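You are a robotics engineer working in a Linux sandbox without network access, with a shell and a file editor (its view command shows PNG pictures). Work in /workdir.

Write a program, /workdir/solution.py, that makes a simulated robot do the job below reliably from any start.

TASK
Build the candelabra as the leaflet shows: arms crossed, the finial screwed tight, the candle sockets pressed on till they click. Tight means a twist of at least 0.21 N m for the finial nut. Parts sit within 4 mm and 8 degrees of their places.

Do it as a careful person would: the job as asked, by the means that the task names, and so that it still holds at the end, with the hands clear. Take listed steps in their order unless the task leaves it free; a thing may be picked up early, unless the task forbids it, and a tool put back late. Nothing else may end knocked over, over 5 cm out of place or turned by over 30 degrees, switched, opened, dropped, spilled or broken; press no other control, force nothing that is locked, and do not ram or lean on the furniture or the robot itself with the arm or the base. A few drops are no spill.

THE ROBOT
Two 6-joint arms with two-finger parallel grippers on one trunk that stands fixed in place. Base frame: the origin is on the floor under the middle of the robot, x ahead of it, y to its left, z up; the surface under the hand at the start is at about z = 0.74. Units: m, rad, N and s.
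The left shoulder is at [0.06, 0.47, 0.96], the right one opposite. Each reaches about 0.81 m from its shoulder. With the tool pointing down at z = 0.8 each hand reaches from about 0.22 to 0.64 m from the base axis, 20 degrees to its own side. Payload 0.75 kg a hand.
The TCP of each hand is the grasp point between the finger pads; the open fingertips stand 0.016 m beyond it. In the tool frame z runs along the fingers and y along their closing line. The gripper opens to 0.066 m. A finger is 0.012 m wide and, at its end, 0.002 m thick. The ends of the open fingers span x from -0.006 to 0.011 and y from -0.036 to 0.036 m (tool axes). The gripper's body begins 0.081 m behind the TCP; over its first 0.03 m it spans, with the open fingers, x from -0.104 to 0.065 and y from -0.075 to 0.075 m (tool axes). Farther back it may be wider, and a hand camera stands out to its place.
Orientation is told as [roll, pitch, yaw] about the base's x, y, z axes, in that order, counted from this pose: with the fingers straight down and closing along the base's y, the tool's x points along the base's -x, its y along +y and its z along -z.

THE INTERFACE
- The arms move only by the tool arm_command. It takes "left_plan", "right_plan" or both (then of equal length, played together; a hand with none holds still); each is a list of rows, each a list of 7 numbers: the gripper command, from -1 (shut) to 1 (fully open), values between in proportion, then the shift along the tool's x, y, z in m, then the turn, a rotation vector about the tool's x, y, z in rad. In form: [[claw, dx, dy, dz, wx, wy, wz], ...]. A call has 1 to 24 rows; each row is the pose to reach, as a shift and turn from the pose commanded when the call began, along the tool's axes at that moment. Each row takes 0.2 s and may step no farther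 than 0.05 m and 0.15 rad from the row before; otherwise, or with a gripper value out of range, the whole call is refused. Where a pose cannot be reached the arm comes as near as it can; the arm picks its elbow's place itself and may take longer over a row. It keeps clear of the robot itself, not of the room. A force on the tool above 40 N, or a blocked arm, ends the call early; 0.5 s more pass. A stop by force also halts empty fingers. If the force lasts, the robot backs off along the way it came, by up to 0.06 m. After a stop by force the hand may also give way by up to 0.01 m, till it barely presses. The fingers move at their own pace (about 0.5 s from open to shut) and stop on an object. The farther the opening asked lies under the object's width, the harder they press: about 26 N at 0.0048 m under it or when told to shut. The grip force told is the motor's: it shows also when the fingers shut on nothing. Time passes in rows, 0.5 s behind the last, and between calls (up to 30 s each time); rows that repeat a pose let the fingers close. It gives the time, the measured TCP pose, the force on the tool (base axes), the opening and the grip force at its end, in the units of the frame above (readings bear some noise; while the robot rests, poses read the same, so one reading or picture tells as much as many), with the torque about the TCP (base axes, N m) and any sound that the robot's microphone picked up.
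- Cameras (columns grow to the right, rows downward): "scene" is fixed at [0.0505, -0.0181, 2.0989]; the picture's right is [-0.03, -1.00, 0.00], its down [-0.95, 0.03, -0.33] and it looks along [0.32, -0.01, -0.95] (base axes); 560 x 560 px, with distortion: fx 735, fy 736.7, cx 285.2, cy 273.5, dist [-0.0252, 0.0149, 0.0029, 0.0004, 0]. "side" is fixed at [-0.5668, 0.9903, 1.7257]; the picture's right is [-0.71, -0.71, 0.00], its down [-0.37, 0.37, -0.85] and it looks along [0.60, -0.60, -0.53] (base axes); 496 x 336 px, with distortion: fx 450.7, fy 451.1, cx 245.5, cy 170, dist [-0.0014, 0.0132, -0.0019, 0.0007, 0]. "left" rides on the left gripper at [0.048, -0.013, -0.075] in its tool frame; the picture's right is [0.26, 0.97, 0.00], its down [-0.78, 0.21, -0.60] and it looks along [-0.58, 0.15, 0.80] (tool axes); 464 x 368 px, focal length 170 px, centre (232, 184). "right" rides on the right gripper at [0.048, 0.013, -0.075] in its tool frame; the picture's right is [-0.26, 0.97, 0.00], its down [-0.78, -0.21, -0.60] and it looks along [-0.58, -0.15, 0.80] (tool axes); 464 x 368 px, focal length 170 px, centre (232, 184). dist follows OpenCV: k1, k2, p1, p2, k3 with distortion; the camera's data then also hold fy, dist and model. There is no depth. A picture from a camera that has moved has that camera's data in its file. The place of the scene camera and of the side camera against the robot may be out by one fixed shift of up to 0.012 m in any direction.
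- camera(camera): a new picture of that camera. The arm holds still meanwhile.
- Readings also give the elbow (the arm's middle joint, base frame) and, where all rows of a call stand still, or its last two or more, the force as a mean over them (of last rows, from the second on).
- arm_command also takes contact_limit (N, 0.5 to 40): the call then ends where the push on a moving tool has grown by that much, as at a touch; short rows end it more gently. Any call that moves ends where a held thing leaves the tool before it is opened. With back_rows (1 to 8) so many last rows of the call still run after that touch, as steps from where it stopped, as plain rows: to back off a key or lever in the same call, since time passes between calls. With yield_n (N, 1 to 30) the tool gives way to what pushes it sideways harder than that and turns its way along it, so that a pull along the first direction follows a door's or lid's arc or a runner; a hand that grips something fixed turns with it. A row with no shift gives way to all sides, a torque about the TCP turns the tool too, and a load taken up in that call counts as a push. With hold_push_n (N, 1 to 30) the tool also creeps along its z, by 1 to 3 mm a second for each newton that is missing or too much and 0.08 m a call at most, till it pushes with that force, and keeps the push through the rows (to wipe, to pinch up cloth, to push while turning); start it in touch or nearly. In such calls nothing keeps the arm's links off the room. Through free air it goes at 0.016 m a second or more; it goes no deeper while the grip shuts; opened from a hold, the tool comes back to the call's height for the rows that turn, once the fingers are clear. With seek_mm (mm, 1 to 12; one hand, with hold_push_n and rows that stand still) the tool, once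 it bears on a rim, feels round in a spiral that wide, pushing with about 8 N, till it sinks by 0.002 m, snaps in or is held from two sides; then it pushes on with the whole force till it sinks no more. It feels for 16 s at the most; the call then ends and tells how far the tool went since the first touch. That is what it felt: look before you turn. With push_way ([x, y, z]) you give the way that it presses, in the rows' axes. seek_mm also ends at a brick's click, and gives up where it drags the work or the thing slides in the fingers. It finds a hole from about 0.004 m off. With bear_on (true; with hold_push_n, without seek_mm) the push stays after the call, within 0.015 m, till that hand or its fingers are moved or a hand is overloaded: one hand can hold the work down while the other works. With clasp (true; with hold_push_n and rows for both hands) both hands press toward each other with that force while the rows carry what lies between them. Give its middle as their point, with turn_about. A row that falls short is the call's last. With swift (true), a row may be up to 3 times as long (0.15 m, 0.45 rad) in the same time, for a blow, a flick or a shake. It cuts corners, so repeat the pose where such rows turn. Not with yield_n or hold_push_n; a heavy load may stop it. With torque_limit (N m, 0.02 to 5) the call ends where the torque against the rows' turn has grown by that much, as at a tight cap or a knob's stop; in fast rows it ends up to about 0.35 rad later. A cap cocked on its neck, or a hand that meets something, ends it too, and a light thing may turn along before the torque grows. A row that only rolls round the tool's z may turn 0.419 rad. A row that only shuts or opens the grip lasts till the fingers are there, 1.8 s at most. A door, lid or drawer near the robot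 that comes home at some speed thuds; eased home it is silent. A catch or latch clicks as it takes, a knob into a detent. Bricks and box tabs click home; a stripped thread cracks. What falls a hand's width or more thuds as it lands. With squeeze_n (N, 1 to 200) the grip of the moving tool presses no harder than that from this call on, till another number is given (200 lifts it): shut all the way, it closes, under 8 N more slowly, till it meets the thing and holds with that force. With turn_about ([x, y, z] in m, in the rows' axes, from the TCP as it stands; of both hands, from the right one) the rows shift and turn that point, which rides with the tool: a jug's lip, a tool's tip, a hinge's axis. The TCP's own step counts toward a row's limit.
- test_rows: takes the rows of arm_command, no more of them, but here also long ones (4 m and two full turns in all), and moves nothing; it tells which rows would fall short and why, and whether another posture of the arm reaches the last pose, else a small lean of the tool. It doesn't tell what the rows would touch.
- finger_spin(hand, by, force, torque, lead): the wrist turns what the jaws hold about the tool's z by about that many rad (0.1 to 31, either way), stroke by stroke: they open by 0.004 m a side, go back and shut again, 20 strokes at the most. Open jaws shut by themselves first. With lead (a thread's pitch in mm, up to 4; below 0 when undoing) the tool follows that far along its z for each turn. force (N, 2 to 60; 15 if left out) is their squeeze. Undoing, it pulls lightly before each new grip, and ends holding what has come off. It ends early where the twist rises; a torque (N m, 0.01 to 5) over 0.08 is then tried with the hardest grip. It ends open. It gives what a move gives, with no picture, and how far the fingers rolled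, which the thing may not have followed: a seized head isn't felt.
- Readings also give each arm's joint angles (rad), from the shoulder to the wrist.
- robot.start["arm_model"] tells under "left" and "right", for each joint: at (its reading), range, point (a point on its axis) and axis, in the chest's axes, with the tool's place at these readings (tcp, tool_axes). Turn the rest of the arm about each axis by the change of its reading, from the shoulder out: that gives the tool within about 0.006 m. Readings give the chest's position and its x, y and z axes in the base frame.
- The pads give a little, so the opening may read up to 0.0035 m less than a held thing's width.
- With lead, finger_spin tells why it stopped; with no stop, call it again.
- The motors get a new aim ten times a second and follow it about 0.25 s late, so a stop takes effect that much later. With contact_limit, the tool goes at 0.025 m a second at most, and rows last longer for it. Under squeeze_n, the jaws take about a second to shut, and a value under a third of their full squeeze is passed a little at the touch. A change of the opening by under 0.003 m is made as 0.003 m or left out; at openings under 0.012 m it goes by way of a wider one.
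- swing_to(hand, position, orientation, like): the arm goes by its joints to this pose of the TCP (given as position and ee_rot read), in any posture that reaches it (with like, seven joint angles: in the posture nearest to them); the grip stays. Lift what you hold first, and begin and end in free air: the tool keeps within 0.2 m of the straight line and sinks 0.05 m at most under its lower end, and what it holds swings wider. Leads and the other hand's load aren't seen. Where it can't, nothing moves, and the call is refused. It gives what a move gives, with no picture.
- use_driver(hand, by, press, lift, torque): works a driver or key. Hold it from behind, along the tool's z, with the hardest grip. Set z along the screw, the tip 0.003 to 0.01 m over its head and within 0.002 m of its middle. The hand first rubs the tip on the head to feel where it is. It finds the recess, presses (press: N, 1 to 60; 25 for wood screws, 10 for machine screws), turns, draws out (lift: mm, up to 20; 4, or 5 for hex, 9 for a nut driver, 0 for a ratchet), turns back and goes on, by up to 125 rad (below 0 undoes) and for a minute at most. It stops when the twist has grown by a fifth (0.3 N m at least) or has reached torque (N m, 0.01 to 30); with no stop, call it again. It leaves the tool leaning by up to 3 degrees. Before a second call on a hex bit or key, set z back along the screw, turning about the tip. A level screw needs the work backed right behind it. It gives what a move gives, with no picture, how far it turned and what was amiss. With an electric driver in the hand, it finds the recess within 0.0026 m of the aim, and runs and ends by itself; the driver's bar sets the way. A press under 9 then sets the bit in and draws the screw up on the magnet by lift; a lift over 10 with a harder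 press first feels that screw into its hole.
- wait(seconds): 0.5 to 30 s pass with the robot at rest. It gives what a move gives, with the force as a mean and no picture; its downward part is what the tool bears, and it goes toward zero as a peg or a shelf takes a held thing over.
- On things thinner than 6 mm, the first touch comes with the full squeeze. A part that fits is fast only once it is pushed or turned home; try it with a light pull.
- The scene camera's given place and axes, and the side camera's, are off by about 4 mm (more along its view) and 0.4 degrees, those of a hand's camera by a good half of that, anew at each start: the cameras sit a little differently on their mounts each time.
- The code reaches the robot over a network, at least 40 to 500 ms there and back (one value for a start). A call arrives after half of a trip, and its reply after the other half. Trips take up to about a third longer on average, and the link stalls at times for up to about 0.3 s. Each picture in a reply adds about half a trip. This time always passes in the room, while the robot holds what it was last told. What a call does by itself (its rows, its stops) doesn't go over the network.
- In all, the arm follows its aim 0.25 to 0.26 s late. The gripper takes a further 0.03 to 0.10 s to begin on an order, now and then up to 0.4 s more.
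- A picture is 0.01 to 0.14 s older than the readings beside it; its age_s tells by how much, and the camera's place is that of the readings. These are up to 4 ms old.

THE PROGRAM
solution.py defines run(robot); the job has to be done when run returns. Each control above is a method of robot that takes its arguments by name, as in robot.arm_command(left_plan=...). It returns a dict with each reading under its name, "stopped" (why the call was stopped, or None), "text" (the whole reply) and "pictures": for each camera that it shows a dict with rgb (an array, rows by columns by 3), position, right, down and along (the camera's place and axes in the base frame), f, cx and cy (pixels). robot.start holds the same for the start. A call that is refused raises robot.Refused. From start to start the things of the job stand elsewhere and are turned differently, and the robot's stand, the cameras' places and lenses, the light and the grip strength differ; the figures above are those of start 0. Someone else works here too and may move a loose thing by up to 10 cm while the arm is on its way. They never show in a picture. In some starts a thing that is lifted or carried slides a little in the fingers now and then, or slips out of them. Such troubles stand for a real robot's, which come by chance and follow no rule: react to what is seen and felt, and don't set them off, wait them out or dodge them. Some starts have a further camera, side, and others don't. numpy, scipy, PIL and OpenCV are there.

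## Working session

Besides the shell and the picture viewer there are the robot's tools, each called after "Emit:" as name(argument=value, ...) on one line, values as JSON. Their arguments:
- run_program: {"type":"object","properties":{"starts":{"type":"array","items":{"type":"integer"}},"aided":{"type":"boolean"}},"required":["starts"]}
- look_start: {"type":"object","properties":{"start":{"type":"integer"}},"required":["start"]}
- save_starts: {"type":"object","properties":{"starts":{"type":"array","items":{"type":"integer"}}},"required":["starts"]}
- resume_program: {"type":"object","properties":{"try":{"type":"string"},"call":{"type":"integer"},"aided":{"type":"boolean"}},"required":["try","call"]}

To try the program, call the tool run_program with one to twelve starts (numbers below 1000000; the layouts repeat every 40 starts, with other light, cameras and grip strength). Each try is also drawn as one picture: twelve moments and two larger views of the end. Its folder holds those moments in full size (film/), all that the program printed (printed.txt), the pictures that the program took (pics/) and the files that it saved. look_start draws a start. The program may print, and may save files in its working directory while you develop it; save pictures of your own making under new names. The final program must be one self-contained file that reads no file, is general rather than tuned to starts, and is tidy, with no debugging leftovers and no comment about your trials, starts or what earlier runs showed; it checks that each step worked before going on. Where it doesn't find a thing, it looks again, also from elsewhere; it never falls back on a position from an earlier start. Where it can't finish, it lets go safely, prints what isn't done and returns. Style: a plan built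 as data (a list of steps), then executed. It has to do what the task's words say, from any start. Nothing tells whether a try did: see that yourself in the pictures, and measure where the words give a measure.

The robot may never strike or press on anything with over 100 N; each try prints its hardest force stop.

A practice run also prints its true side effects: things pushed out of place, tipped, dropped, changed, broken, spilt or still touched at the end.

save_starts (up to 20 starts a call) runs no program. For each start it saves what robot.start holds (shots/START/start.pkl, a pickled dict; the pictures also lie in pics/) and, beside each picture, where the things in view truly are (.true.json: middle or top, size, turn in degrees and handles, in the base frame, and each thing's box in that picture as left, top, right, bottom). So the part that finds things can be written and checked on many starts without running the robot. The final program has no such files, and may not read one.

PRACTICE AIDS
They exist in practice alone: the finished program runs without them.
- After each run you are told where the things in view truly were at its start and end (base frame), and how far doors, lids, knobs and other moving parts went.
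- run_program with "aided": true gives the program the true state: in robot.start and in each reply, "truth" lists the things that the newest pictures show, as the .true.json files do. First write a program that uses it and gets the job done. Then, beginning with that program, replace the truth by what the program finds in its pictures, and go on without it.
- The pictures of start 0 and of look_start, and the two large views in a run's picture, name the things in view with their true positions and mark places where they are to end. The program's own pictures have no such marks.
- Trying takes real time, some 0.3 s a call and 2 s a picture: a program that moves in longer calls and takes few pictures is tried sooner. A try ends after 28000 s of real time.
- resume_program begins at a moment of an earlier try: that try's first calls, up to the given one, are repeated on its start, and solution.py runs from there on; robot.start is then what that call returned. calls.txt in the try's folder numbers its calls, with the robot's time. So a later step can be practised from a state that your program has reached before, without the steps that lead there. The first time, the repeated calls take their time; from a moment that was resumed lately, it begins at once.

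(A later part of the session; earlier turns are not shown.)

```bash
cd /workdir && tail -n 22 src/c_arm.py; sed -n 1,145p src/d_bench.py
```

```text
    lifted = places[index] + np.outer([height for _, _, height, _ in sights], UP)
    pixels = np.array([(pixel - view.middle) / view.f for view, _, _, pixel in sights])
    focal = np.array([[view.f] for view, _, _, _ in sights])
    cuts = np.cumsum([len(eye.error) for eye in eyes])

    def misfit(x):
        *errors, shifts = np.split(x, cuts)
        for eye, error in zip(eyes, errors):
            eye.error = error * eye.SPREAD
        for view in views:
            view.c, view.R = view.eye.camera(view.q)
        shifts = np.c_[shifts.reshape(-1, 2), np.zeros(len(parts))] * 0.02
        for part, place in zip(parts, places + shifts):
            part.p = place
        local = np.einsum('ni,nij->nj', lifted + shifts[index] - np.array([view.c for view in views])[rows],
                          np.array([view.R for view in views])[rows])
        return np.r_[((local[:, :2] / local[:, 2:] - pixels) * focal / 0.45).ravel(), x]

    x = np.r_[np.concatenate([eye.error / eye.SPREAD for eye in eyes]), np.zeros(2 * len(parts))]
    for scale in (6.0, 2.0):
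        x = least_squares(misfit, x, loss='cauchy', f_scale=scale, max_nfev=15).x
    return np.linalg.norm(misfit(x)[:2 * len(sights)].reshape(-1, 2), axis=1) * 0.45


# ---------------------------------------------------------------- the table and the ways over it

KIT = ['rack', 'arm', 'arm', 'purple bead', 'purple bead', 'pink bead', 'finial', 'spacer'] + ['ring', 'socket'] * 4
AREA = (0.12, -0.72), (0.84, 0.62)
HEADINGS = np.radians(np.arange(-180, 180, 10))
LOOK = 0.05  # how far above its goal the hand stops for a picture

# Poses for the left hand (x, y, z, heading, direction and amount of a tilt); the right hand mirrors them.
SURVEY = [(0.36, 0.27, 1.0, -0.6, 0, 0), (0.40, 0.34, 0.97, -2.3, 0, 0), (0.44, 0.2, 0.97, -2.2, -0.6, 0.35),
          (0.34, 0.30, 0.97, -1.6, 1.2, 0.4), (0.36, 0.02, 0.97, -1.1, 0, 0), (0.27, 0.2, 0.97, -0.5, 2.6, 0.3),
          (0.54, 0.22, 0.97, -0.4, 0, 0), (0.33, 0.12, 0.97, 0.2, 2.4, 0.35), (0.42, 0.15, 0.97, 1.0, 0, 0),
          (0.36, 0.22, 0.97, 0.9, -2.1, 0.4)]

# A planned move: `arm` takes `part`, seen as having the axes `axes`, so that it is `held`, and brings it to `goal`.
Move = collections.namedtuple('Move', 'cost part arm axes held goal', defaults=[None] * 4)

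# A part's place on the candelabra: it has to find its way in at the height `mouth` over `base`, and ends at `rest`.
Place = collections.namedtuple('Place', 'base rest mouth')


def missing(kinds, parts):
    """The entries of `kinds` for which there is no part."""
    return list((collections.Counter(kinds) - collections.Counter(part.kind for part in parts)).elements())


def likenesses(part):
    """The poses in which the part looks as it does now."""
    turns = HEADINGS if abs(part.R[2, 2]) > 0.9 and 'period' not in part.shape else (0, np.pi)
    return [part.moved(part.p, part.R @ rz(angle)) for angle in turns]


def side_holds(part):
    """The ways to take hold of a part across its axis, as (cost, the part in the tool's frame)."""
    (_, height, reach), top = part.shape['grip'], part.shape['body'][0][2]
    leans = part.shape.get('leans', (0, 0.15, 0.3, 0.45, 0.6, 0.7, 0.78, 0.85))
    if not part.upright:
        leans = np.outer((0.73, 0.6, 0.9, 0.4, 1.25, np.pi / 2, 1.9, 2.2, 2.4), (1, -1)).ravel()
    for lean, twist in itertools.product(leans, (-0.5, -0.25, 0, 0.25, 0.5) if part.kind == 'arm' else (0,)):
        R = attitude(twist, lean)
        p = height * UP - reach * R[:, 2]
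        tips = p[2] + finger_points(0, 1, [0.016]) @ R[2]
        if part.R[2, 2] < -0.9:
            p[2] -= max(tips.max() + 0.002 - top, 0)
        else:
            p[2] += max(0.002 + 0.002 * (abs(lean) > 0.65) - tips.min(), 0)
            p[0] -= 0.001 * np.sign(R[0, 2]) * (not part.upright)
        yield 0.3 * (part.kind == 'arm' and abs(twist) < 0.4), part.moved(-R.T @ p, R.T)


def end_holds(part):
    """The ways to take hold of a part on its side by its two ends."""
    for line, lean in itertools.product((part.R[:, 2], -part.R[:, 2]), (0, 0.3, 0.6)):
        R = attitude(bearing(line) - np.pi / 2, lean)
        R = turn(np.cross(R[:, 1], line)) @ R
        p = part.middle - (0.014 if part.kind == 'arm' else 0.009) * R[:, 2]
        yield 1.0, part.moved(R.T @ (part.p - p), R.T @ part.R)


def holds(part):
    if abs(part.R[2, 2]) > 0.5 or part.kind == 'candle':
        return side_holds(part)
    return end_holds(part) if part.kind == 'arm' else itertools.chain(side_holds(part), end_holds(part))


def pinch(part, line=(0, 1, 0)):
    """How wide a part is between fingers that close along this line, and the point between their pads."""
    if abs(part.R[:, 2] @ line) > 0.9:
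        return part.shape['body'][0][2], part.middle
    return part.shape['grip'][0], part.at(0, part.shape['grip'][1])


def tool_pose(part, held):
    """The tool pose that has the held part where `part` is."""
    R = part.R @ held.R.T
    return part.p - R @ held.p, R


def opening_for(held):
    return 0.064 if abs(held.R[1, 2]) > 0.9 else min(held.shape['grip'][0] + 0.016, 0.064)


def over(p):
    """The place over a tool place from which the hand looks at it and comes down, clear of the robot's beam."""
    return p + LOOK * UP + [np.clip(0.225 - p[0], 0, 0.025), 0, 0]


def strain(q):
    """How near the joints are to their ends."""
    return (np.maximum(1 - np.minimum(q - LOWEST, HIGHEST - q) / 0.35, 0) ** 2).sum() + 0.15 * q[3] ** 2


def gaps(points, columns):
    """How far each point is from the nearest of these cylinders, taken as solid down to the table."""
    low, high = points.min(axis=0) - 0.07, points.max(axis=0) + 0.07
    x, y, radius, _, top = columns.T
    near = (x + radius > low[0]) & (x - radius < high[0]) & (y + radius > low[1]) & (y - radius < high[1])
    x, y, radius, _, top = columns[near & (top > low[2])].T[:, :, None]
    return outside(np.hypot(points[:, 0] - x, points[:, 1] - y) - radius, points[:, 2] - top).min(axis=0, initial=0.07)


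def outside(beside, above):
    return np.where(np.minimum(beside, above) > 0, np.hypot(beside, above), np.maximum(beside, above))


class Bench:
    """What is known of the table: the loose parts, the candelabra so far and whatever else is in the way."""

    def __init__(self, robot):
        self.robot, self.overhead = robot, Overhead(robot)
        self.arms = [Arm(robot, 'left'), Arm(robot, 'right')]
        self.loose, self.built = [], []
        self.clutter = [(np.zeros((1, 1)), TABLE + 0.19)]  # (map of the distance to it, its height)
        self.ground = self.mat = None
        self.reserved = np.zeros((0, 5))  # cylinders where nothing may be put down
        self.due = None  # (kind, yaw, Place) of the part that is being put in its place

    @property
    def foot(self):
        return self.built[0]

    def placed(self, kind):
        return [part for part in self.built if part.kind == kind]

    def lying(self, kind):
        return [part for part in self.loose if part.kind == kind]

    def others(self, *parts):
        return [part for part in self.loose + self.built if part not in parts]

    def columns(self, *parts):
        return cylinders(*self.others(*parts))

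    def look_round(self):
        """Pictures of the table from both hands."""
        views = []
        for arm in self.arms:
            for x, y, z, heading, way, tilt in SURVEY:
                R = turn(tilt * level(way * arm.side - np.pi / 2)) @ attitude(heading * arm.side)
                poses = (arm.inverse(np.array([x, y * arm.side, z + rise]), R) for rise in (0, 0.04, 0.08, 0.12))
                q = next((q for q in poses if not self.built or self.clearance(arm, q, WIDEST, self.columns()) > 0.02), None)
                if q is not None:
                    arm.opening = WIDEST
                    self.travel(arm, q, margin=0.02 * bool(self.built))
```

```bash
cd /workdir && cat src/e_hands.py src/g_run.py
```

```text
# ---------------------------------------------------------------- taking, carrying and setting down

def standing(kind):
    """The axes with which a part of this kind may be stood on the table."""
    return [rz(angle) for angle in HEADINGS[:18:2]] if kind == 'arm' else [np.eye(3)]


def halfway(kind):
    """The axes with which a fallen part may be let go: on its side, or so that it rights itself."""
    return [tipped(kind, angle, KINDS[kind].get('rights', np.pi / 2)) for angle in HEADINGS[::3]]


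def lying_like(part):
    return standing(part.kind) if part.upright else halfway(part.kind)


def confirm(bench, view, part):
    """Find a loose part in a hand's picture near the place where it is thought to be, and lying as it is thought to."""
    others = bench.others(part)
    support = fit([part], [view], sliding(part, 0.005), others)
    if support < 0.75:
        rival, seen = identify([view], part, others)
        if support < 0.45 or rival > support + 0.1 and abs(seen.R[:, 2] - part.R[:, 2]).max() > 0.3:
            bench.loose.remove(part)
            raise Failed(f'the {part.kind} is not where it was')


def gauge(arm, view):
    """Measure how the part lies in the fingers; where it does not show as expected, it may have slid."""
    x, y, z = arm.R.T
    rated = []
    for scale in (1, 3):
        part = arm.holding()
        pads = pinch(part, y)[1] - part.p
        freedom = [np.r_[0.003 * scale * x, 0, 0, 0], np.r_[0.0007 * y, 0, 0, 0], np.r_[0.0015 * scale * z, 0, 0, 0],
                   turning(y, 0.03 * scale ** 1.5, pads)] + [turning(UP, 0.02)] * (part.kind == 'arm')
        rated.append((fit([part], [view], freedom) - 0.04 * (scale - 1), part))
        if rated[0][0] > 0.7:
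            break
    support, part = max(rated, key=lambda entry: entry[0])
    if support < 0.35:
        raise Failed(f'the {part.kind} does not lie in the fingers as it should')
    arm.hold(part)


def descend(arm, p, R):
    arm.line(p + 0.012 * UP, R)
    arm.settle(p + 0.012 * UP, R, 0.0015)
    arm.line(p, R, 0.006)


def close_on(arm, part):
    arm.grip(0)
    if not -0.005 < arm.width - pinch(part, arm.R[:, 1])[0] < 0.004:
        raise Failed(f'the fingers did not close on the {part.kind}')


def pick_up(bench, move):
    arm, part = move.arm, move.part
    arm.opening, part.R = opening_for(move.held), move.axes
    p, R = tool_pose(part, move.held)
    bench.travel(arm, arm.joints(over(p), R, 0.05))
    confirm(bench, arm.look(), part)
    p, R = tool_pose(part, move.held)
    descend(arm, p, R)
    arm.settle(p, R, 0.0012)
    if arm.push > TOUCH:
        arm.line(arm.p + 0.0015 * UP)
    close_on(arm, part)
    _, pads = pinch(part, arm.R[:, 1])
    arm.hold(part.moved(part.p + arm.R[:, 1] * ((arm.p - pads) @ arm.R[:, 1])))
    bench.loose.remove(part)
    arm.line(over(arm.p), R, 0.015)
    gauge(arm, arm.look())


def let_go(arm, rise):
    """Open the fingers a little and draw them off, upward unless one lies under the part; gives the part as left."""
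    part, arm.held = arm.holding(), None
    arm.grip(min(arm.width + 0.011, WIDEST))
    arm.line(arm.p + rise * (UP if abs(arm.R[2, 1]) < 0.3 else -arm.R[:, 2]), step=0.02)
    return part


def put_down(bench, arm, goal):
    p, R = tool_pose(goal, arm.held)
    bench.travel(arm, arm.joints(p + LOOK * UP, R, 0.1))
    with contextlib.suppress(Failed):
        gauge(arm, arm.look())
    p, R = tool_pose(goal, arm.held)
    descend(arm, p, R)
    left = let_go(arm, LOOK)
    if goal.upright:
        bench.loose.append(goal.moved(np.r_[left.p[:2], goal.p[2]]))
        confirm(bench, arm.look(), bench.loose[-1])
    else:
        arm.line(arm.p + LOOK * UP)
        bench.scan()


def put_back(bench, arm):
    """Put the held part down on the nearest free place."""
    part, columns = arm.holding(), bench.columns()
    spots = bench.spots(part, lying_like(part), arm, np.vstack([columns, bench.reserved]), 12)
    goals = [like for spot in spots for like in likenesses(spot)]
    _, best = bench.best_pose(arm, [tool_pose(goal, arm.held) for goal in goals], arm.width + 0.011, columns, LOOK)
    if best is None:
        raise Failed(f'there is no place to put the {part.kind} down')
    put_down(bench, arm, goals[best])


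def best_spot(bench, part, axes, onward, reserved=()):
    """The best Move to a free place, counting what `onward` says it will cost to go on from there."""
    columns = bench.columns(part)
    best = Move(np.inf, part)
    spots = [bench.spots(part, axes, arm, np.vstack([columns, bench.reserved, *reserved]), 8) for arm in bench.arms]
    if apart(part.p, bench.arms[0].shoulder) > apart(part.p, bench.arms[1].shoulder):
        spots.reverse()
    for spot in filter(None, itertools.chain(*itertools.zip_longest(*spots))):
        if best.cost < 1 + 2 * (not part.upright):
            break
        move = bench.plan(part, likenesses(spot), LOOK, columns)
        if move.cost < best.cost:
            best = min(best, move._replace(cost=move.cost + onward(spot)), key=lambda option: option.cost)
    return best


def carry(bench, move):
    if move.arm is None:
        raise Failed(f'there is no way to move the {move.part.kind}')
    pick_up(bench, move)
    put_down(bench, move.arm, move.goal)


def set_aside(bench, part, reserved=()):
    """The best Move that takes a part to a free place where it can be had later."""
    columns = np.vstack([bench.columns(part, *bench.built), bench.reserved[:1]])
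    return best_spot(bench, part, lying_like(part), lambda spot: bench.plan(spot, [], 0, columns).cost, reserved)


def make_room(bench, part):
    """The Move that takes away a neighbour which keeps the hands from this part."""
    near = sorted((other for other in bench.loose if other is not part and other.kind != 'rack'),
                  key=lambda other: np.min([apart(column, part.middle) - column[2] - column[4] / 2
                                            for column in cylinders(other)]))
    for count in (1, 2, 3, 4):
        cost, group = min(((bench.plan(part, [], 0, bench.columns(part, *group)).cost, group)
                           for group in itertools.combinations(near[:4], count)),
                          key=lambda option: option[0], default=(np.inf, ()))
        if cost < bench.plan(part, [], 0, bench.columns(part)).cost - 0.5:
            return min((set_aside(bench, neighbour, cylinders(part) + [0, 0, 0.12, 0, 0]) for neighbour in group),
                       key=lambda move: move.cost)
    return Move(np.inf, part)


def take(bench, kind, goals, rise):
    """Get a part of this kind into the hand that can bring it to one of the goals, as (arm, goal). On the way a part
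    may have to be stood up, brought nearer or freed of a neighbour."""
    for _ in range(8):
        if not bench.lying(kind):
            raise Failed(f'no {kind} is to be seen')
        direct = min((bench.plan(part, goals, rise, bench.columns(part)) for part in bench.lying(kind) if part.upright),
                     key=lambda move: move.cost, default=Move(np.inf, bench.lying(kind)[0]))
        part, columns, detour = direct.part, bench.columns(direct.part), direct
        if direct.cost > (8 if kind == 'candle' else 4):
            detour = best_spot(bench, part, standing(kind), lambda spot: bench.plan(spot, goals, rise, columns).cost)
        if direct.arm and direct.cost <= detour.cost:
            pick_up(bench, direct)
            return direct.arm, direct.goal
        if detour.cost > 8 and not part.upright:
            def rising(spot):
                stood = resting(kind, spot.middle, np.eye(3))
                return 0 if 'rights' in part.shape else bench.plan(spot, likenesses(stood), LOOK, columns).cost + 2
            detour = min(detour, best_spot(bench, part, halfway(kind), rising), key=lambda move: move.cost)
        carry(bench, detour if detour.arm else make_room(bench, part))
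    raise Failed(f'the {kind} cannot be brought to its place')


PLAN = [
    ('find the parts', Bench.survey),
    ('bring the foot within reach of both hands', slide_foot),
    ('thread the first purple bead', thread, 'purple bead'),
    ('thread the spacer', thread, 'spacer'),
    ('thread the pink bead', thread, 'pink bead'),
    ('thread the first arm', thread_arm),
    ('thread the second purple bead', thread, 'purple bead'),
    ('thread the second arm across the first', thread_arm),
    ('start the finial on its thread', start_finial),
    ('screw the finial tight', screw_finial),
    *[(f'put on drip ring {n}', crown, 'ring') for n in (1, 2, 3, 4)],
    *[step for n in (1, 2, 3, 4) for step in ((f'put on socket {n}', crown, 'socket'),
                                              (f'press socket {n} until it clicks', press_socket))],
    *[(f'put in candle {n}', crown, 'candle') for n in (1, 2, 3, 4)],
    ('take the hands away', Bench.park),
]


def withdraw(bench, arm):
    """Draw a hand back from whatever it was doing, and put down what it still holds."""
    arm.read(bench.robot.wait(seconds=0.5))
    if arm.held and arm.width < pinch(arm.held)[0] - 0.008:
        arm.held = None
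    if not arm.held:
        arm.grip(min(arm.width + 0.011, WIDEST))
    top = max([TABLE + 0.03] + [top for x, y, _, _, top in bench.columns() if apart((x, y), arm.p) < 0.1])
    with contextlib.suppress(Failed):
        arm.line(arm.p + np.clip(top + 0.045 - arm.p[2], 0.01, 0.15) * UP, step=0.015)
    arm.reset(arm.aim)
    if arm.held:
        put_back(bench, arm)


def recover(bench):
    """Clear the hands and look at the table afresh; tells whether the step has turned out to be done."""
    for arm in bench.arms:
        if arm.aim is not arm.rest:
            withdraw(bench, arm)
    return bench.built and bench.scan()


def attempt(bench, text, action, *arguments):
    """Do one step, again if need be; tells whether it was done."""
    for arm in bench.arms:
        arm.balks = []
    for tries in range(6):
        try:
            if not (tries and recover(bench)):
                action(bench, *arguments)
            return True
        except (Failed, bench.robot.Refused) as trouble:
            print(f'Could not {text}: {trouble}.')
            for arm in bench.arms:
                arm.balks.append(arm.q)
    return False


def run(robot):
    bench, left = Bench(robot), list(PLAN)
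    while left and attempt(bench, *left[0]):
        left.pop(0)
    if left:
        with contextlib.suppress(Failed, robot.Refused):
            recover(bench)
    print('Not done: ' + '; '.join(step[0] for step in left) + '.' if left else 'The candelabra is built.')
```

```bash
cd /workdir && cat src/f_job.py
```

```text
# ---------------------------------------------------------------- the steps of the job

STACKED = {'purple bead': 0.028, 'pink bead': 0.028, 'spacer': 0.013, 'arm': 0.014}
ROD_SIDE, PITCH = 0.0078, 0.00088
STROKE = 2.7  # how far the wrist rolls to either side
TIGHT = 0.38  # the wrist's reading for a tight finial; it includes the wrist's own friction

# The height above a pin's flange at which a part comes to rest, that at which it has to find its way in, and how far
# it must sink from there to count as in.
CROWN = {'ring': (0, PIN_TOP - FLANGE, 0.004), 'socket': (0.0055, PIN_TOP - FLANGE, 0.004),
         'candle': (0.0205, 0.004 + CUP, 0.005)}

# Where to tap, one after the other, along and across the hand's heading (in steps of the search).
TAPS = np.array([(0, 0), (1, 0), (-1, 0), (0, 0.8), (0, -0.8), (2, 0), (-2, 0), (1.1, 0.9), (-1.1, -0.9), (1.1, -0.9),
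                 (-1.1, 0.9), (3, 0), (-3, 0), (0, 1.7), (0, -1.7), (2.2, 1), (-2.2, -1), (2.2, -1), (-2.2, 1)])


def lane(start, end):
    """Cylinders over the way that the foot slides."""
    return np.array([(x, y, 0.07, TABLE, TABLE + 0.02) for x, y, _ in np.linspace(start, end, 12)])


def in_the_way(part, columns, margin):
    return any(gaps(np.array([(x, y, TABLE)]), columns)[0] < radius + margin for x, y, radius, _, _ in cylinders(part))


def overreach(bench, place):
    """How far the foot at this place is beyond each hand's reach; the finial's hand has to stand upright over it."""
    finial = next(iter(bench.lying('finial')), bench.foot)
    return [apart(place, arm.shoulder) - reach
            for arm, reach in zip(sorted(bench.arms, key=lambda arm: apart(arm.shoulder, finial.p)), (0.553, 0.59))]


def choose_station(bench):
    """A place for the foot that both hands reach well and that few parts must be cleared from."""
    def cost(place):
        crown = np.array([(*place[:2], 0.13, TABLE, TABLE + 0.2)])
        total = sum(40 * max(beyond + 0.03, 0) + 600 * max(beyond + 0.009, 0) for beyond in overreach(bench, place))
        total += 600 * max(0.068 - bench.lookup(bench.ground, place), 0) + 30 * max(0.31 - place[0], 0)
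        for part in bench.loose:
            weight = {'rack': 50, 'candle': 50, 'arm': 2}.get(part.kind, 1)
            total += weight * (in_the_way(part, lane(bench.foot.p, place), 0.012) or
                               part.kind in ('ring', 'socket', 'candle') and in_the_way(part, crown, 0.005))
        return total + 3 * apart(place, bench.foot.p)

    return min(np.array(list(itertools.product(np.arange(0.29, 0.41, 0.01), np.arange(-0.04, 0.041, 0.01), [TABLE]))),
               key=cost)


def clear_station(bench):
    """Move away whatever lies in the foot's way or could not be picked up beside the finished candelabra."""
    bench.station = place = choose_station(bench)
    crown = np.array([(*place[:2], 0.115, TABLE, TABLE + 0.2)])
    bench.reserved = np.vstack([crown, lane(bench.foot.p, place)])
    for _ in range(12):
        late = np.vstack([crown, cylinders(*bench.lying('rack'), *bench.lying('candle'))])
        early = np.vstack([cylinders(*(part.moved(place) for part in bench.built)), late[1:]])
        blockers = [part for part in bench.loose if part.kind not in ('rack', 'candle') and (
            in_the_way(part, bench.reserved[1:], 0.01) or apart(part.p, place) < 0.25 and
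            bench.plan(part, [], 0, late if part.kind in ('ring', 'socket', 'finial') else early).cost > 2.5)]
        if not blockers:
            return
        carry(bench, set_aside(bench, min(blockers, key=lambda p: bench.plan(p, [], 0, bench.columns(p)).cost)))
    raise Failed('the place for the foot does not get clear')


def rod_pose(foot, held, heading):
    return tool_pose(foot.moved(foot.p, rz(heading)), held)


def stand_off(arm, p, R):
    """The tool place above this one, and as far back as the arm allows, from which the camera has the foot in view."""
    places = [p + 0.125 * UP - back * np.cross(R[:, 1], UP) for back in (0.125, 0.08, 0.04, 0)]
    return next((place for place in places if arm.joints(place, R, 0.03) is not None), places[-1])


def pinch_rod(arm, foot, held, heading):
    """Close the fingers on the rod from this heading; gives the direction and the width that they measure."""
    arm.grip(0.034)
    arm.line(*rod_pose(foot, held, heading), 0.015)
    arm.settle(*rod_pose(foot, held, heading), 0.002)
    close_on(arm, foot)
    return bearing(arm.R[:, 1]), arm.width


def rod_yaw(*pinches):
    """The yaw of the square rod that these pinches imply."""
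    directions, widths = np.transpose(pinches)
    yaws = np.radians(np.arange(90))
    angles = directions - yaws[:, None]
    misfit = ROD_SIDE * (abs(np.cos(angles)) + abs(np.sin(angles))) - widths
    return yaws[np.argmin(misfit.var(axis=1) + 0.3 * misfit.mean(axis=1) ** 2)]


def drag(arm, goal, R):
    """Pull something heavy along: the command runs ahead by as much as the joints gave way on the first half."""
    path = arm.straight(goal, R, 0.008)
    half = max(len(path) // 2, min(len(path), 5))
    arm.follow(path[:half])
    lag = arm.q - arm.aim
    if apart(arm.p, goal) > 0.012:
        arm.send(list(np.linspace(arm.aim, path[-1] - lag, len(path) - half + 5)[1:]))
    arm.send(list(np.linspace(arm.aim, arm.q - arm.lag.mean(axis=0), 3)[1:]))


def slide_foot(bench):
    """Slide the foot by its rod to the station, and turn it on the way so that the arms will point to the corners."""
    clear_station(bench)
    (foot, rod), options = bench.built, []
    for arm, (_, held), heading in itertools.product(bench.arms, holds(foot), HEADINGS):
        def cost(place, twist):
            pose = rod_pose(foot.moved(place), held, heading + twist)
            return bench.best_pose(arm, [pose], 0.04, bench.columns(*bench.built), 0.12)[0]

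        if cost(foot.p, 0) < np.inf:
            for step in (-0.45, 0.45):
                twists = [twist for twist in np.arange(-0.8, 0.81, 0.2)
                          if max(cost(bench.station, twist), cost(bench.station, twist + step)) < 4]
                total = max(cost(foot.p, 0), cost(foot.p, step), cost((foot.p + bench.station) / 2, 0),
                            cost(bench.station, 0), cost(bench.station, step)) - 0.1 * len(twists)
                options.append((total, arm, held, heading, step, twists))
    total, arm, held, heading, step, twists = min(options, key=lambda option: option[0], default=[np.inf] * 6)
    if total == np.inf:
        raise Failed('no hand can slide the foot')
    p, R = rod_pose(foot, held, heading + step)
    arm.opening = 0.05
    bench.travel(arm, arm.joints(stand_off(arm, p, R), R, 0.1))
    locate(bench, arm, arm.look())
    p, R = rod_pose(foot, held, heading + step)
    arm.line(p + (stand_off(arm, p, R) - p) / 3, R)
    yaw = rod_yaw(pinch_rod(arm, foot, held, heading + step), pinch_rod(arm, foot, held, heading))
    most = 5 * apart(foot.p, bench.station)
    heading += np.clip(min(twists + [0], key=lambda twist: abs(wrap(yaw + twist - np.pi / 4, np.pi / 2))), -most, most)
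    drag(arm, *rod_pose(foot.moved(bench.station), held, heading))
    foot.p = rod.p = np.r_[(arm.p + arm.R @ held.p)[:2], TABLE]
    foot.R = rod.R = rz(rod_yaw((bearing(arm.R[:, 1]), arm.width), pinch_rod(arm, foot, held, heading + step)))
    arm.grip(0.04)
    arm.line(stand_off(arm, arm.p, arm.R))
    locate(bench, arm, arm.look())
    if apart(foot.p, bench.station) > 0.025 or max(overreach(bench, foot.p)) > 0:
        raise Failed('the foot did not come to its station')
    bench.reserved = np.array([(*foot.p[:2], 0.115, TABLE, TABLE + 0.2)])


def locate(bench, arm, view, near=()):
    """Correct the candelabra's place by a hand's picture: as a whole, then the parts `near` by themselves."""
    hiding = [arm.holding()] if arm.held else []
    fit(bench.built, [view], shifts(0.007, 0.007), hiding)
    if bench.placed('arm'):
        fit(bench.built, [view], [turning(UP, 0.08)], hiding)
    if fit(bench.built, [view], shifts(0.001, 0.001, 0.0015), hiding) < 0.35:
        raise Failed('the candelabra is not where it was')
    hiding += [part for part in bench.others(*near) if part.kind != 'arm']
    if near and fit(near, [view], shifts(0.002, 0.002), hiding) < 0.35:
        raise Failed(f'the {near[0].kind} is not to be seen')


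def pile(bench, base):
    """The pin at this base, if there is one, and what sits on it."""
    return [part for part in bench.built if apart(part.p, base.p) < 0.02 and base is not bench.foot]


def offer(bench, arm, yaw, place, depth, step):
    """Bring the held part over its place, and tap about there until it sinks in by `depth`."""
    def mouth():
        return place.base.at(0, place.mouth)

    def pose():
        return tool_pose(arm.held.moved(mouth(), rz(yaw)), arm.held)

    bench.due = arm.held.kind, yaw, place
    p, R = pose()
    ahead = np.cross(R[:, 1], UP)
    forward = R[2, 2] < -0.95 and arm.joints(p + 0.04 * UP + 0.02 * ahead, R) is not None
    lookout = p + 0.04 * UP + 0.02 * ahead * forward
    bench.travel(arm, arm.joints(lookout, R, 0.2))
    for taps in (TAPS[:3], TAPS[:7], TAPS):
        view = arm.look()
        gauge(arm, view)
        locate(bench, arm, view, pile(bench, place.base))
        p, R = pose()
        for along, across in taps * step:
            arm.poise(p + along * ahead + across * R[:, 1], R, arm.held.p, 0.009, 0.0004)
            if arm.sink(arm.held.p, mouth()[2] - depth - 0.003) < mouth()[2] - depth:
                return
            arm.follow([arm.lowered(arm.q, arm.held.p, mouth()[2] + 0.014)])
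        arm.line(lookout, R)
    raise Failed(f'the {arm.held.kind} does not go on')


def lower_to(arm, z):
    """Lower the held part along what guides it; gives the height that it came to."""
    arm.line(arm.p + (z - arm.holding().p[2]) * UP, step=0.008)
    return arm.holding().p[2]


def check(bench, arm, part, near=()):
    """Make sure from above that a part of the candelabra sits where it belongs."""
    view = arm.look()
    locate(bench, arm, view, near)
    for bar in bench.placed('arm') if not near else ():
        fit([bar], [view], [turning(UP, 0.06)], bench.others(bar))
    seen = part.moved(part.p)
    if fit([seen], [view], shifts(0.001, 0.001, 0.001), bench.others(part)) < 0.4 or \
            np.linalg.norm(seen.p - part.p) > 0.0035:
        raise Failed(f'the {part.kind} does not sit in its place')


def inspect(bench, arm, yaw=0.0):
    """Count the part that was due as built, if it passes the check."""
    kind, _, place = bench.due
    bench.built.append(Part(kind, place.base.at(0, place.rest), rz(yaw)))
    try:
        check(bench, arm, bench.built[-1], pile(bench, place.base))
    except Failed:
        bench.built.pop()
        raise
    bench.due = None


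def on_rod(bench):
    """The next place on the rod."""
    return Place(bench.foot, COLLAR + sum(STACKED.get(part.kind, 0) for part in bench.built), ROD_TOP)


def stack_top(bench):
    return bench.foot.at(0, on_rod(bench).rest)


def thread(bench, kind):
    """Put a bead or the spacer on the rod, as far down as the hand has room."""
    def release():
        return bench.foot.at(0, max(on_rod(bench).rest, ROD_TOP - 0.08))

    arm, goal = take(bench, kind, likenesses(Part(kind, release() + 0.01 * UP)), ROD_TOP + TABLE + 0.03 - release()[2])
    offer(bench, arm, goal.yaw, on_rod(bench), 0.005, 0.003)
    lower_to(arm, release()[2] + 0.001)
    let_go(arm, ROD_TOP + TABLE + 0.025 - arm.p[2])
    inspect(bench, arm)


def thread_arm(bench):
    """Put an arm on the square of the rod; the second goes across the first."""
    first = bench.placed('arm')
    yaws = first[0].yaw + np.array([-0.5, 0.5]) * np.pi if first else bench.foot.yaw + np.arange(4) * np.pi / 2
    seat = stack_top(bench) + 0.01 * UP
    arm, goal = take(bench, 'arm', [Part('arm', seat, rz(yaw)) for yaw in yaws], ROD_TOP + TABLE + 0.04 - seat[2])
    offer(bench, arm, goal.yaw, on_rod(bench), 0.005, 0.002)
    through = bench.foot.p[2] + SQUARE_TOP - 0.007
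    arm.sink(arm.held.p, through - 0.002)
    start = arm.aim

    def swing_to(angle):
        twist = arm.inverse(arm.p, rz(angle) @ arm.R) - arm.inverse(arm.p, arm.R)
        arm.send(list(np.linspace(arm.aim, start + twist, 6)[1:]))

    for swing in (0.07, 0, -0.07, -0.14, 0, 0.14, 0.22, 0.3, 0, -0.22, -0.3, -0.4, -0.5, -0.6, -0.7, -0.8, 0, 0.4, 0.5,
                  0.6, 0.7, 0.8):
        if arm.holding().p[2] < through:
            break
        swing_to(swing)
        if abs(arm.twist) > 0.19:
            swing_to(swing + 0.11 * np.sign(arm.twist))
            break
    else:
        raise Failed('the arm does not go on the square')
    lower_to(arm, stack_top(bench)[2])
    inspect(bench, arm, let_go(arm, ROD_TOP + TABLE + 0.04 - arm.p[2]).yaw)


def roll(arm, angle, pace, **options):
    arm.send(list(np.linspace(arm.aim, arm.aim + ROLL_JOINT * angle, int(abs(angle) / pace) + 2)[1:]), **options)


def bear(arm, angle):
    """Lean on what is held, or ease off, by turning the shoulder's command."""
    arm.send(list(np.linspace(arm.aim, arm.aim + SHOULDER_JOINT * angle, int(abs(angle) / 0.008) + 2)[1:]))


def start_finial(bench):
    """Set the finial on the rod's tip and give it a first turn; a light pull tells whether the thread has caught."""
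    arm, goal = take(bench, 'finial', likenesses(Part('finial', bench.foot.at(0, ROD_TOP))), 0.03)
    yaw = goal.yaw + arm.inverse(*tool_pose(goal, arm.held))[5] + 2.3
    for _ in range(4):
        offer(bench, arm, yaw, on_rod(bench), 0.0015, 0.0015)
        roll(arm, STROKE - arm.aim[5], 0.24)
        height = arm.p[2]
        bear(arm, -0.05)
        if arm.p[2] < height + 0.003:
            bear(arm, 0.025)
            arm.held = bench.due = None
            bench.built.append(Part('finial', bench.foot.at(0, ROD_TOP - 0.005)))
            return arm.grip(0.046)
        arm.line(arm.p + 0.03 * UP)
    raise Failed('the finial does not catch the thread')


def grip_finial(bench, arm, angle):
    """Take the finial on the rod, with the wrist's axis on the rod's and at this angle, and lean on it."""
    finial, = bench.placed('finial')
    arm.grip(0.046)
    roll(arm, angle - arm.aim[5], 0.39)
    locate(bench, arm, arm.look())
    p, R = finial.at(0, 0.03), attitude(bearing(arm.R[:, 1]) - np.pi / 2)
    arm.poise(p, R, np.zeros(3), 0.004, 0.0005)
    arm.sink(np.zeros(3), p[2])
    close_on(arm, finial)
    bear(arm, 0.02)


def screw_finial(bench):
    """Run the finial down, stroke by stroke, and tighten it by the flats. Leaning on it keeps the foot still."""
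    finial, = bench.placed('finial')
    arm = min(bench.arms, key=lambda arm: (arm.aim is arm.rest, apart(arm.shoulder, finial.p)))
    if arm.aim is arm.rest:
        arm.opening = 0.046
        bench.travel(arm, arm.joints(finial.at(0, 0.065), attitude(bearing(finial.p - arm.shoulder)), 0.1))
    for _ in range(12):
        grip_finial(bench, arm, -STROKE)
        roll(arm, 2 * STROKE, 0.24, torque_limit=0.12)
        finial.p[2] = max(finial.p[2] - PITCH * (arm.q[5] + STROKE) / (2 * np.pi), stack_top(bench)[2])
        seated = arm.reply['stopped']
        arm.send([arm.q - arm.lag.mean(axis=0)])
        if seated and finial.p[2] < stack_top(bench)[2] + 2 * PITCH:
            break
    else:
        raise Failed('the finial does not run down')
    arm.grip(0.046)
    arm.line(arm.p + 0.035 * UP)
    arm.reset(arm.aim)
    grip_finial(bench, arm, -1.0)
    widths = [arm.width]
    for _ in range(2):
        bear(arm, -0.02)
        grip_finial(bench, arm, -1.0 + len(widths) * np.pi / 12)
        widths.append(arm.width)
    if np.argmin(widths) < 2:
        bear(arm, -0.02)
        grip_finial(bench, arm, -1.0 + np.argmin(widths) * np.pi / 12)
    twists = [0]
    while np.mean(twists[-2:]) < TIGHT:
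        if len(twists) > 25:
            raise Failed('the finial does not get tight')
        roll(arm, 0.04, 0.02)
        twists.append(arm.twist)
    print(f'The finial is tightened to {np.mean(twists[-2:]):.2f} N m.')
    arm.send([arm.q - arm.lag.mean(axis=0)])
    arm.grip(0.046)
    arm.line(arm.p + LOOK * UP)
    finial.p = stack_top(bench)
    check(bench, arm, finial)
    bench.built += [Part('pin', part.at(x, FLANGE)) for part in bench.placed('arm') for x in (-PIN, PIN)]


def crown(bench, kind):
    """Put a ring, socket or candle on the next pin that lacks one, beginning far from the candles' rack."""
    rest, mouth, depth = CROWN[kind]
    pin = max((pin for pin in bench.placed('pin') if all(part.kind != kind for part in pile(bench, pin))),
              key=lambda pin: apart(pin.p, bench.arms[1].shoulder))
    arm, goal = take(bench, kind, likenesses(Part(kind, pin.at(0, rest + 0.004))), mouth - rest + 0.035)
    offer(bench, arm, goal.yaw, Place(pin, rest, mouth), depth, 0.0015)
    if lower_to(arm, pin.p[2] + rest) > pin.p[2] + rest + 0.006:
        raise Failed(f'the {kind} sticks on the way down')
    let_go(arm, LOOK)
    inspect(bench, arm)


def press_socket(bench):
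    """Press the last socket straight down, with both fingertips on its rim, until it clicks."""
    socket, opening = bench.placed('socket')[-1], 0.022
    ways = [(np.array([0.007 if lean else 0.002, 0, 0.016]), attitude(heading, lean))
            for lean in (0, 0.1, 0.2, 0.3, 0.4) for heading in HEADINGS]
    poses = [(socket.at(0, CUP) - R @ tip, R) for tip, R in ways]
    arm, index = bench.best_hand(poses, opening, bench.columns(socket), 0.035)
    if index is None:
        raise Failed('no hand can press the socket')
    (tip, R), arm.opening = ways[index], opening
    bench.travel(arm, arm.joints(poses[index][0] + 0.035 * UP, R))
    check(bench, arm, socket, pile(bench, socket))
    arm.poise(socket.at(0, CUP) - R @ tip, R, tip, 0.009, 0.0006)
    arm.sink(tip, socket.p[2] + CUP)
    start, lead = arm.aim, arm.compliance(tip)
    for force in np.arange(4, 37, 3):
        arm.send([start + force * lead] * 2)
        clicked = arm.heard('snap', 'click')
        if clicked or arm.push > 26:
            break
    arm.send([start])
    arm.line(arm.p + LOOK * UP, R, 0.012)
    if not clicked:
        raise Failed('the socket does not click')
    socket.p[2] -= 0.0015
```

```bash
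cd /workdir && cat dev/wrap.py st.py mk.py dev/drop.py ed.py t7.py
```

```text
# ======== development wrapper
import pickle, os, sys, time, traceback, base64, zlib
np.set_printoptions(precision=4, suppress=True, linewidth=200)
VERBOSE = False
D = dict(views=[], fits=[], calls=[], states={}, notes=[])
NAME = {'foot': 'candelabra foot', 'arm': 'candelabra arm', 'ring': 'drip ring', 'spacer': 'gem spacer', 'finial': 'finial nut',
        'purple bead': 'faceted bead', 'pink bead': 'faceted bead', 'candle': 'taper candle'}
class Spy:
    def __init__(s, robot, n): s.r = robot; s.start = robot.start; s.Refused = robot.Refused; s.n = n; s.t = 0; s.truth = None; s.rgb = None
    def __getattr__(s, name):
        f = getattr(s.r, name)
        def g(**kw):
            s.n += 1
            r = f(**kw); s.t = r.get('time', s.t); s.truth = r.get('truth', s.truth)
            if name == 'camera': s.pic = r['pictures'][kw['camera']]; s.rgb = s.pic['rgb']
            else:
                extra = [l[:260] for l in r['text'].split('\n') if not l.startswith(('left_', 'right_', 'chest', 'time')) and 'joints allow' not in l and l.strip()]
                if name != 'test_rows' and (r.get('stopped') or 'heard' in r['text'] or 'short' in r['text']): say('  !', name, extra)
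            return r
        return g
LINES = []
def say(*a): LINES.append(' '.join(map(str, ['[%d %.0fs]' % (ROBOT.n, ROBOT.t), *a])))
def snap(parts): return [(p.kind, p.p.copy(), p.R.copy()) for p in parts]
def wrap_look(cls):
    old = cls.look
    def look(self):
        v = old(self); v.id = len(D['views'])
        D['views'].append(dict(rgb=ROBOT.rgb, given=getattr(self, 'given', None) and (self.given.c, self.given.R), pic={k: x for k, x in ROBOT.pic.items() if k != 'rgb'}, c=v.c, R=v.R, q=v.q, f=v.f, h=getattr(self, 'name', 'scene'), width=getattr(self, 'width', 0), truth=ROBOT.truth,
                               n=ROBOT.n, by=sys._getframe(1).f_code.co_name, error=self.error.copy()))
        return v
    cls.look = look
wrap_look(Arm); wrap_look(Overhead)
_fit = fit
def fit(parts, views, freedom, others=()):
    by = sys._getframe(1).f_code.co_name; before = snap(parts)
    s = _fit(parts, views, freedom, others)
    if by not in ('detect', 'sightings', 'identify', '<genexpr>'):
        D['fits'].append(dict(view=views[0].id, by=by, before=before, after=snap(parts), support=s, others=snap(others)))
        if by == 'gone' and s > .62: pass
        elif VERBOSE or s < .45 or by != 'locate' or parts[0].kind != 'foot': say('   fit', len(D['fits']) - 1, by, parts[0].kind, 'sup %.2f' % s, 'd', ((parts[0].p - before[0][1]) * 1e3).round(1), np.degrees(turn_of(parts[0].R @ before[0][2].T)).round(1))
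    return s
_send = Arm.send
def send(self, aims, **kw):
    try: _send(self, aims, **kw)
    finally: D['calls'].append(dict(n=ROBOT.n, h=self.name, by=sys._getframe(1).f_code.co_name, aim=self.aim.copy(), q=self.q.copy(), F=self.reply[self.name + '_ft_force'], M=self.reply[self.name + '_wrist_torque'], w=self.width, gf=self.reply[self.name + '_gripper_force']))
Arm.send = send
_sink = Arm.sink
def sink(self, offset, z):
    a = self.p + self.R @ offset; r = _sink(self, offset, z)
    say('   sink from', a, 'to', self.p + self.R @ offset, 'want %.4f' % z, 'F', self.reply[self.name + '_ft_force']); return r
Arm.sink = sink
_identify = identify
def identify(views, guess, others):
    s, p = _identify(views, guess, others)
    if views:
        D['fits'].append(dict(view=views[0].id, views=[v.id for v in views], by='identify', before=snap([guess]), after=snap([p]), support=s, others=snap(others)))
    say('   fit', len(D['fits']) - 1, 'identify', p.kind, len(views), 'views sup %.2f' % s, p.middle, 'tilt %.0f' % np.degrees(np.arccos(p.R[2, 2])), 'yaw %.0f' % np.degrees(bearing(p.R[:, 2]))); return s, p
_scan = Bench.search
def scan(self, *a):
    _scan(self, *a); say('  scan', [(p.kind[:4], *(p.p[:2] * 1e3).round().astype(int).tolist(), round(float(getattr(p, 'score', 0)), 2)) + (() if p.upright else ('lying',)) for p in self.built[:1] + self.loose])
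Bench.search = scan
_pick = pick_up
def pick_up(bench, move):
    say('  pick', move.part.kind, move.part.p[:2], move.arm.name, 'cost %.2f lean %.2f' % (move.cost, np.arccos(-tool_pose(move.part.moved(move.part.p, move.axes), move.held)[1][2, 2])), '->', move.goal and move.goal.p)
    _pick(bench, move); a = move.arm
    say('  held', (a.held.p * 1e3).round(1), 'w', a.width, 'gf', a.reply[a.name + '_gripper_force'])
def state(bench):
    return dict(n=ROBOT.n, arms=[(a.error, a.mount, a.aim, a.aim is a.rest, a.opening, a.held and snap([a.held])[0], a.lag) for a in bench.arms], overhead=(bench.overhead.error, bench.overhead.given.c, bench.overhead.given.R),
                loose=snap(bench.loose), built=snap(bench.built), rest={k: v for k, v in bench.__dict__.items() if k in ('station', 'reserved', 'done')},
                mat=None if bench.mat is None else np.packbits(bench.mat))
def restore(robot, S):
    class R0: pass
    r0 = R0(); r0.start = dict(robot.start)
    if 'left_position' not in r0.start: r0.start.update(robot.wait(seconds=0.5))
    r0.start['pictures'] = {k: robot.camera(camera=k)['pictures'][k] for k in ('left', 'right', 'scene')}
    bench = Bench(r0); bench.robot = bench.overhead.robot = robot
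    for a, (e, m, aim, rest, o, h, lag) in zip(bench.arms, S['arms']):
        a.robot = robot; a.error, a.mount, a.aim, a.opening, a.held = e, m, a.rest if rest else aim, o, h and Part(*h); a.read(a.reply)
    bench.overhead.error = S['overhead'][0]
    bench.loose = [Part(*p) for p in S['loose']]; bench.built = [Part(*p) for p in S['built']]; bench.__dict__.update(S['rest'])
    ch = Map([], *AREA); sh = len(ch.x), len(ch.y)
    bench.mat = np.unpackbits(S['mat'])[:sh[0] * sh[1]].reshape(sh) > 0
    bench.clutter = [(np.ones((1, 1)), 0)]; bench.ground = None
    return bench
_run = run
def run(robot):
    global ROBOT, Bench
    S = pickle.loads(zlib.decompress(base64.b64decode(RESUME))) if RESUME else None
    ROBOT = Spy(robot, S['n'] if S else 0); t0 = time.time()
    for k, (text, action, *args) in enumerate(PLAN):
        def step(bench, *a, action=action, text=text, k=k):
            if k not in D['states']: D['states'][k] = state(bench); D['states'][k]['maps'] = [(np.float16(f), t) for f, t in bench.clutter], None if bench.ground is None else np.float16(bench.ground)
            say('== step', k, text, 'real %.0f' % (time.time() - t0))
            return action(bench, *a)
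        PLAN[k] = (text, step, *args)
    if STOP: del PLAN[STOP:]
    if S:
        del PLAN[:FIRST]
        b = restore(ROBOT, S); b.clutter = [(np.float32(f), t) for f, t in S['maps'][0]]; b.ground = np.float32(S['maps'][1])
        Bench = lambda robot: b
    global print
    print = say
    try: _run(ROBOT)
    except Failed: pass
    except Exception: say('FAILED ' + traceback.format_exc()[-900:])
    finally:
        del print
        open('printed_full.txt', 'w').write('\n'.join(LINES))
        print('\n'.join([l[:900 if 'File' in l else 150] for l in LINES if 'FAILED' in l or 'Could not' in l or 'is built' in l or ('!' in l and 'snap' not in l and 'torque grew' not in l) or 'N m' in l][-14:] + [l for l in LINES if '== step' in l][-1:]))
        print('end real %.0f' % (time.time() - t0)); pickle.dump(D, open('log.pkl', 'wb'))
# offline: bench=bench_at(run, step)
exec(open('/workdir/show.py').read().split("if __name__")[0])
def bench_at(run,step):
    D=load(run);S=D['states'][step];b=Bench(Fake(0))
    for a,(e,m,aim,rest,o,h,lag) in zip(b.arms,S['arms']):
        a.error,a.mount,a.aim,a.opening,a.held=e,m,a.rest if rest else aim,o,h and Part(*h);a.q=a.aim+a.lag.mean(axis=0);a.p,a.R=a.pose(a.q)
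    b.overhead.error=S['overhead'][0]
    b.loose=[Part(*p) for p in S['loose']];b.built=[Part(*p) for p in S['built']];b.__dict__.update(S['rest'])
    b.clutter=[(np.float32(f),t) for f,t in S['maps'][0]];b.ground=np.float32(S['maps'][1])
    b.mat=np.unpackbits(S['mat'])[:b.ground.size].reshape(b.ground.shape)>0
    return b
def plot(b,name='v/m.png',extra=()):
    sc=3;im=np.zeros((*b.ground.shape,3),np.uint8);im[b.ground>0]=(90,140,90);im[b.clutter[0][0]<=0]=(0,140,200);im[b.clutter[1][0]<=0]=(0,0,200)
    im=cv2.resize(im[::-1,::-1],None,fx=2,fy=2,interpolation=cv2.INTER_NEAREST);H,W=im.shape[:2]
    for p in b.loose+b.built+list(extra):
        for x,y,r,_,_ in cylinders(p): cv2.circle(im,(int(W-(y-AREA[0][1])*1000),int(H-(x-AREA[0][0])*1000)),int(r*1000),(255,255,255),1)
        if p in b.loose: cv2.putText(im,p.kind[:4],(int(W-(p.p[1]-AREA[0][1])*1000)+14,int(H-(p.p[0]-AREA[0][0])*1000)),0,.45,(0,255,255),1)
    cv2.imwrite(name,im)
def views_of(D,b,ids):
    out=[]
    for i in ids:
        v=D['views'][i]
        if v['h']=='scene':
            w=View(dict(v['pic'],rgb=v['rgb']));e=b.overhead.error;w.c,w.R=w.c+e[:3],turn(e[3:])@w.R
        else:
            a=b.arms[v['h']=='right'];w=View(dict(v['pic'],rgb=v['rgb']));w.c,w.R=a.camera(v['q']);p,R=a.pose(v['q'])
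            w.hide_fingers([p+finger_points(v['width'],side,(0.016,-0.06))@R.T for side in(-1,1)])
        w.id=i;out.append(w)
    return out
#!/usr/bin/env python
# mk.py final | mk.py dev [stop=N] [from=runs/NNN_startS:step] [extra=dev/x.py]
import sys,glob,pickle,zlib,base64
src=''.join(open(f).read() for f in sorted(glob.glob('/workdir/src/[a-z]_*.py')))
o=dict(a.split('=') for a in sys.argv[2:])
if sys.argv[1]=='dev':
    res,first='',0
    if 'from' in o:
        d,first=o['from'].split(':');first=int(first);S=pickle.load(open(d+'/log.pkl','rb'))['states'][first]
        res=base64.b64encode(zlib.compress(pickle.dumps(S))).decode();print('resume at call',S['n'],len(res))
    if 'extra' in o: src+='\n'+open(o['extra']).read()
    src+='\nSTOP=%s\nFIRST=%d\nRESUME=%r\n'%(o.get('stop',0),first,res)+open('/workdir/dev/wrap.py').read()
open('/workdir/solution.py','w').write(src);compile(src,'s','exec')
DROPS = {'purple bead': [0.9, -0.5], 'spacer': [0.5], 'pink bead': [1.2], 'arm': [0.3], 'finial': [0.3], 'ring': [0.6], 'socket': [0.5, -0.8], 'candle': [0.2, -0.3]}
_offer = offer
def offer(bench, arm, *a):
    todo = DROPS.get(arm.held.kind)
    if todo:
        tilt = todo.pop(0); part = arm.holding()
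        spot = bench.spots(part, standing(part.kind), arm, np.vstack([bench.columns(), bench.reserved + [0, 0, .05, 0, 0]]), 1)[0]
        poses = [(spot.p + (0.10 + 0.06 * (part.kind == 'candle')) * UP, attitude(h, np.clip(np.arccos(-arm.R[2, 2]) + tilt, -.5, 1.1))) for h in HEADINGS]
        _, i = bench.best_pose(arm, poses, 0.06, bench.columns(), 0)
        bench.travel(arm, arm.joints(*poses[i])); say('  DROP', part.kind, arm.p)
        arm.grip(min(arm.width + .012, WIDEST)); arm.grip(0); raise Failed('dropped')
    return _offer(bench, arm, *a)
def sub(f,a,b,n=1):
    f={'a':'src/a_base.py','b':'src/b_vision.py','c':'src/c_arm.py','d':'src/d_bench.py','e':'src/e_hands.py','f':'src/f_job.py','g':'src/g_run.py'}.get(f,f)
    s=open(f).read(); assert s.count(a)>=1,(f,a); assert n==0 or s.count(a)==n,(f,a,s.count(a)); open(f,'w').write(s.replace(a,b))
def between(f,a,b,new):
    f={'a':'src/a_base.py','b':'src/b_vision.py','c':'src/c_arm.py','d':'src/d_bench.py','e':'src/e_hands.py','f':'src/f_job.py','g':'src/g_run.py'}.get(f,f)
    s=open(f).read(); i=s.index(a); j=s.index(b,i) if b else len(s); open(f,'w').write(s[:i]+new+s[j:])
exec(open('/workdir/st.py').read())
import time
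def desc(m):
    if m.arm is None: return 'none'
    p,R=tool_pose(m.part.moved(m.part.p,m.axes),m.held)
    return '%s %s cost %.2f lean %.2f hd %.0f end %s -> %s'%(m.part.kind,m.arm.name,m.cost,np.arccos(-R[2,2]),np.degrees(bearing(R[:,1])-np.pi/2),abs(m.held.R[1,2])>.9,m.goal and m.goal.middle)
for r in ('054_start22','054_start23'):
    b=bench_at(r,1)
    for p in b.loose:
        if p.p[0]<.24:
            t=time.time();print(r,p.p,desc(b.plan(p,[],0,b.columns(p))),'|',desc(set_aside(b,p)),time.time()-t)
```

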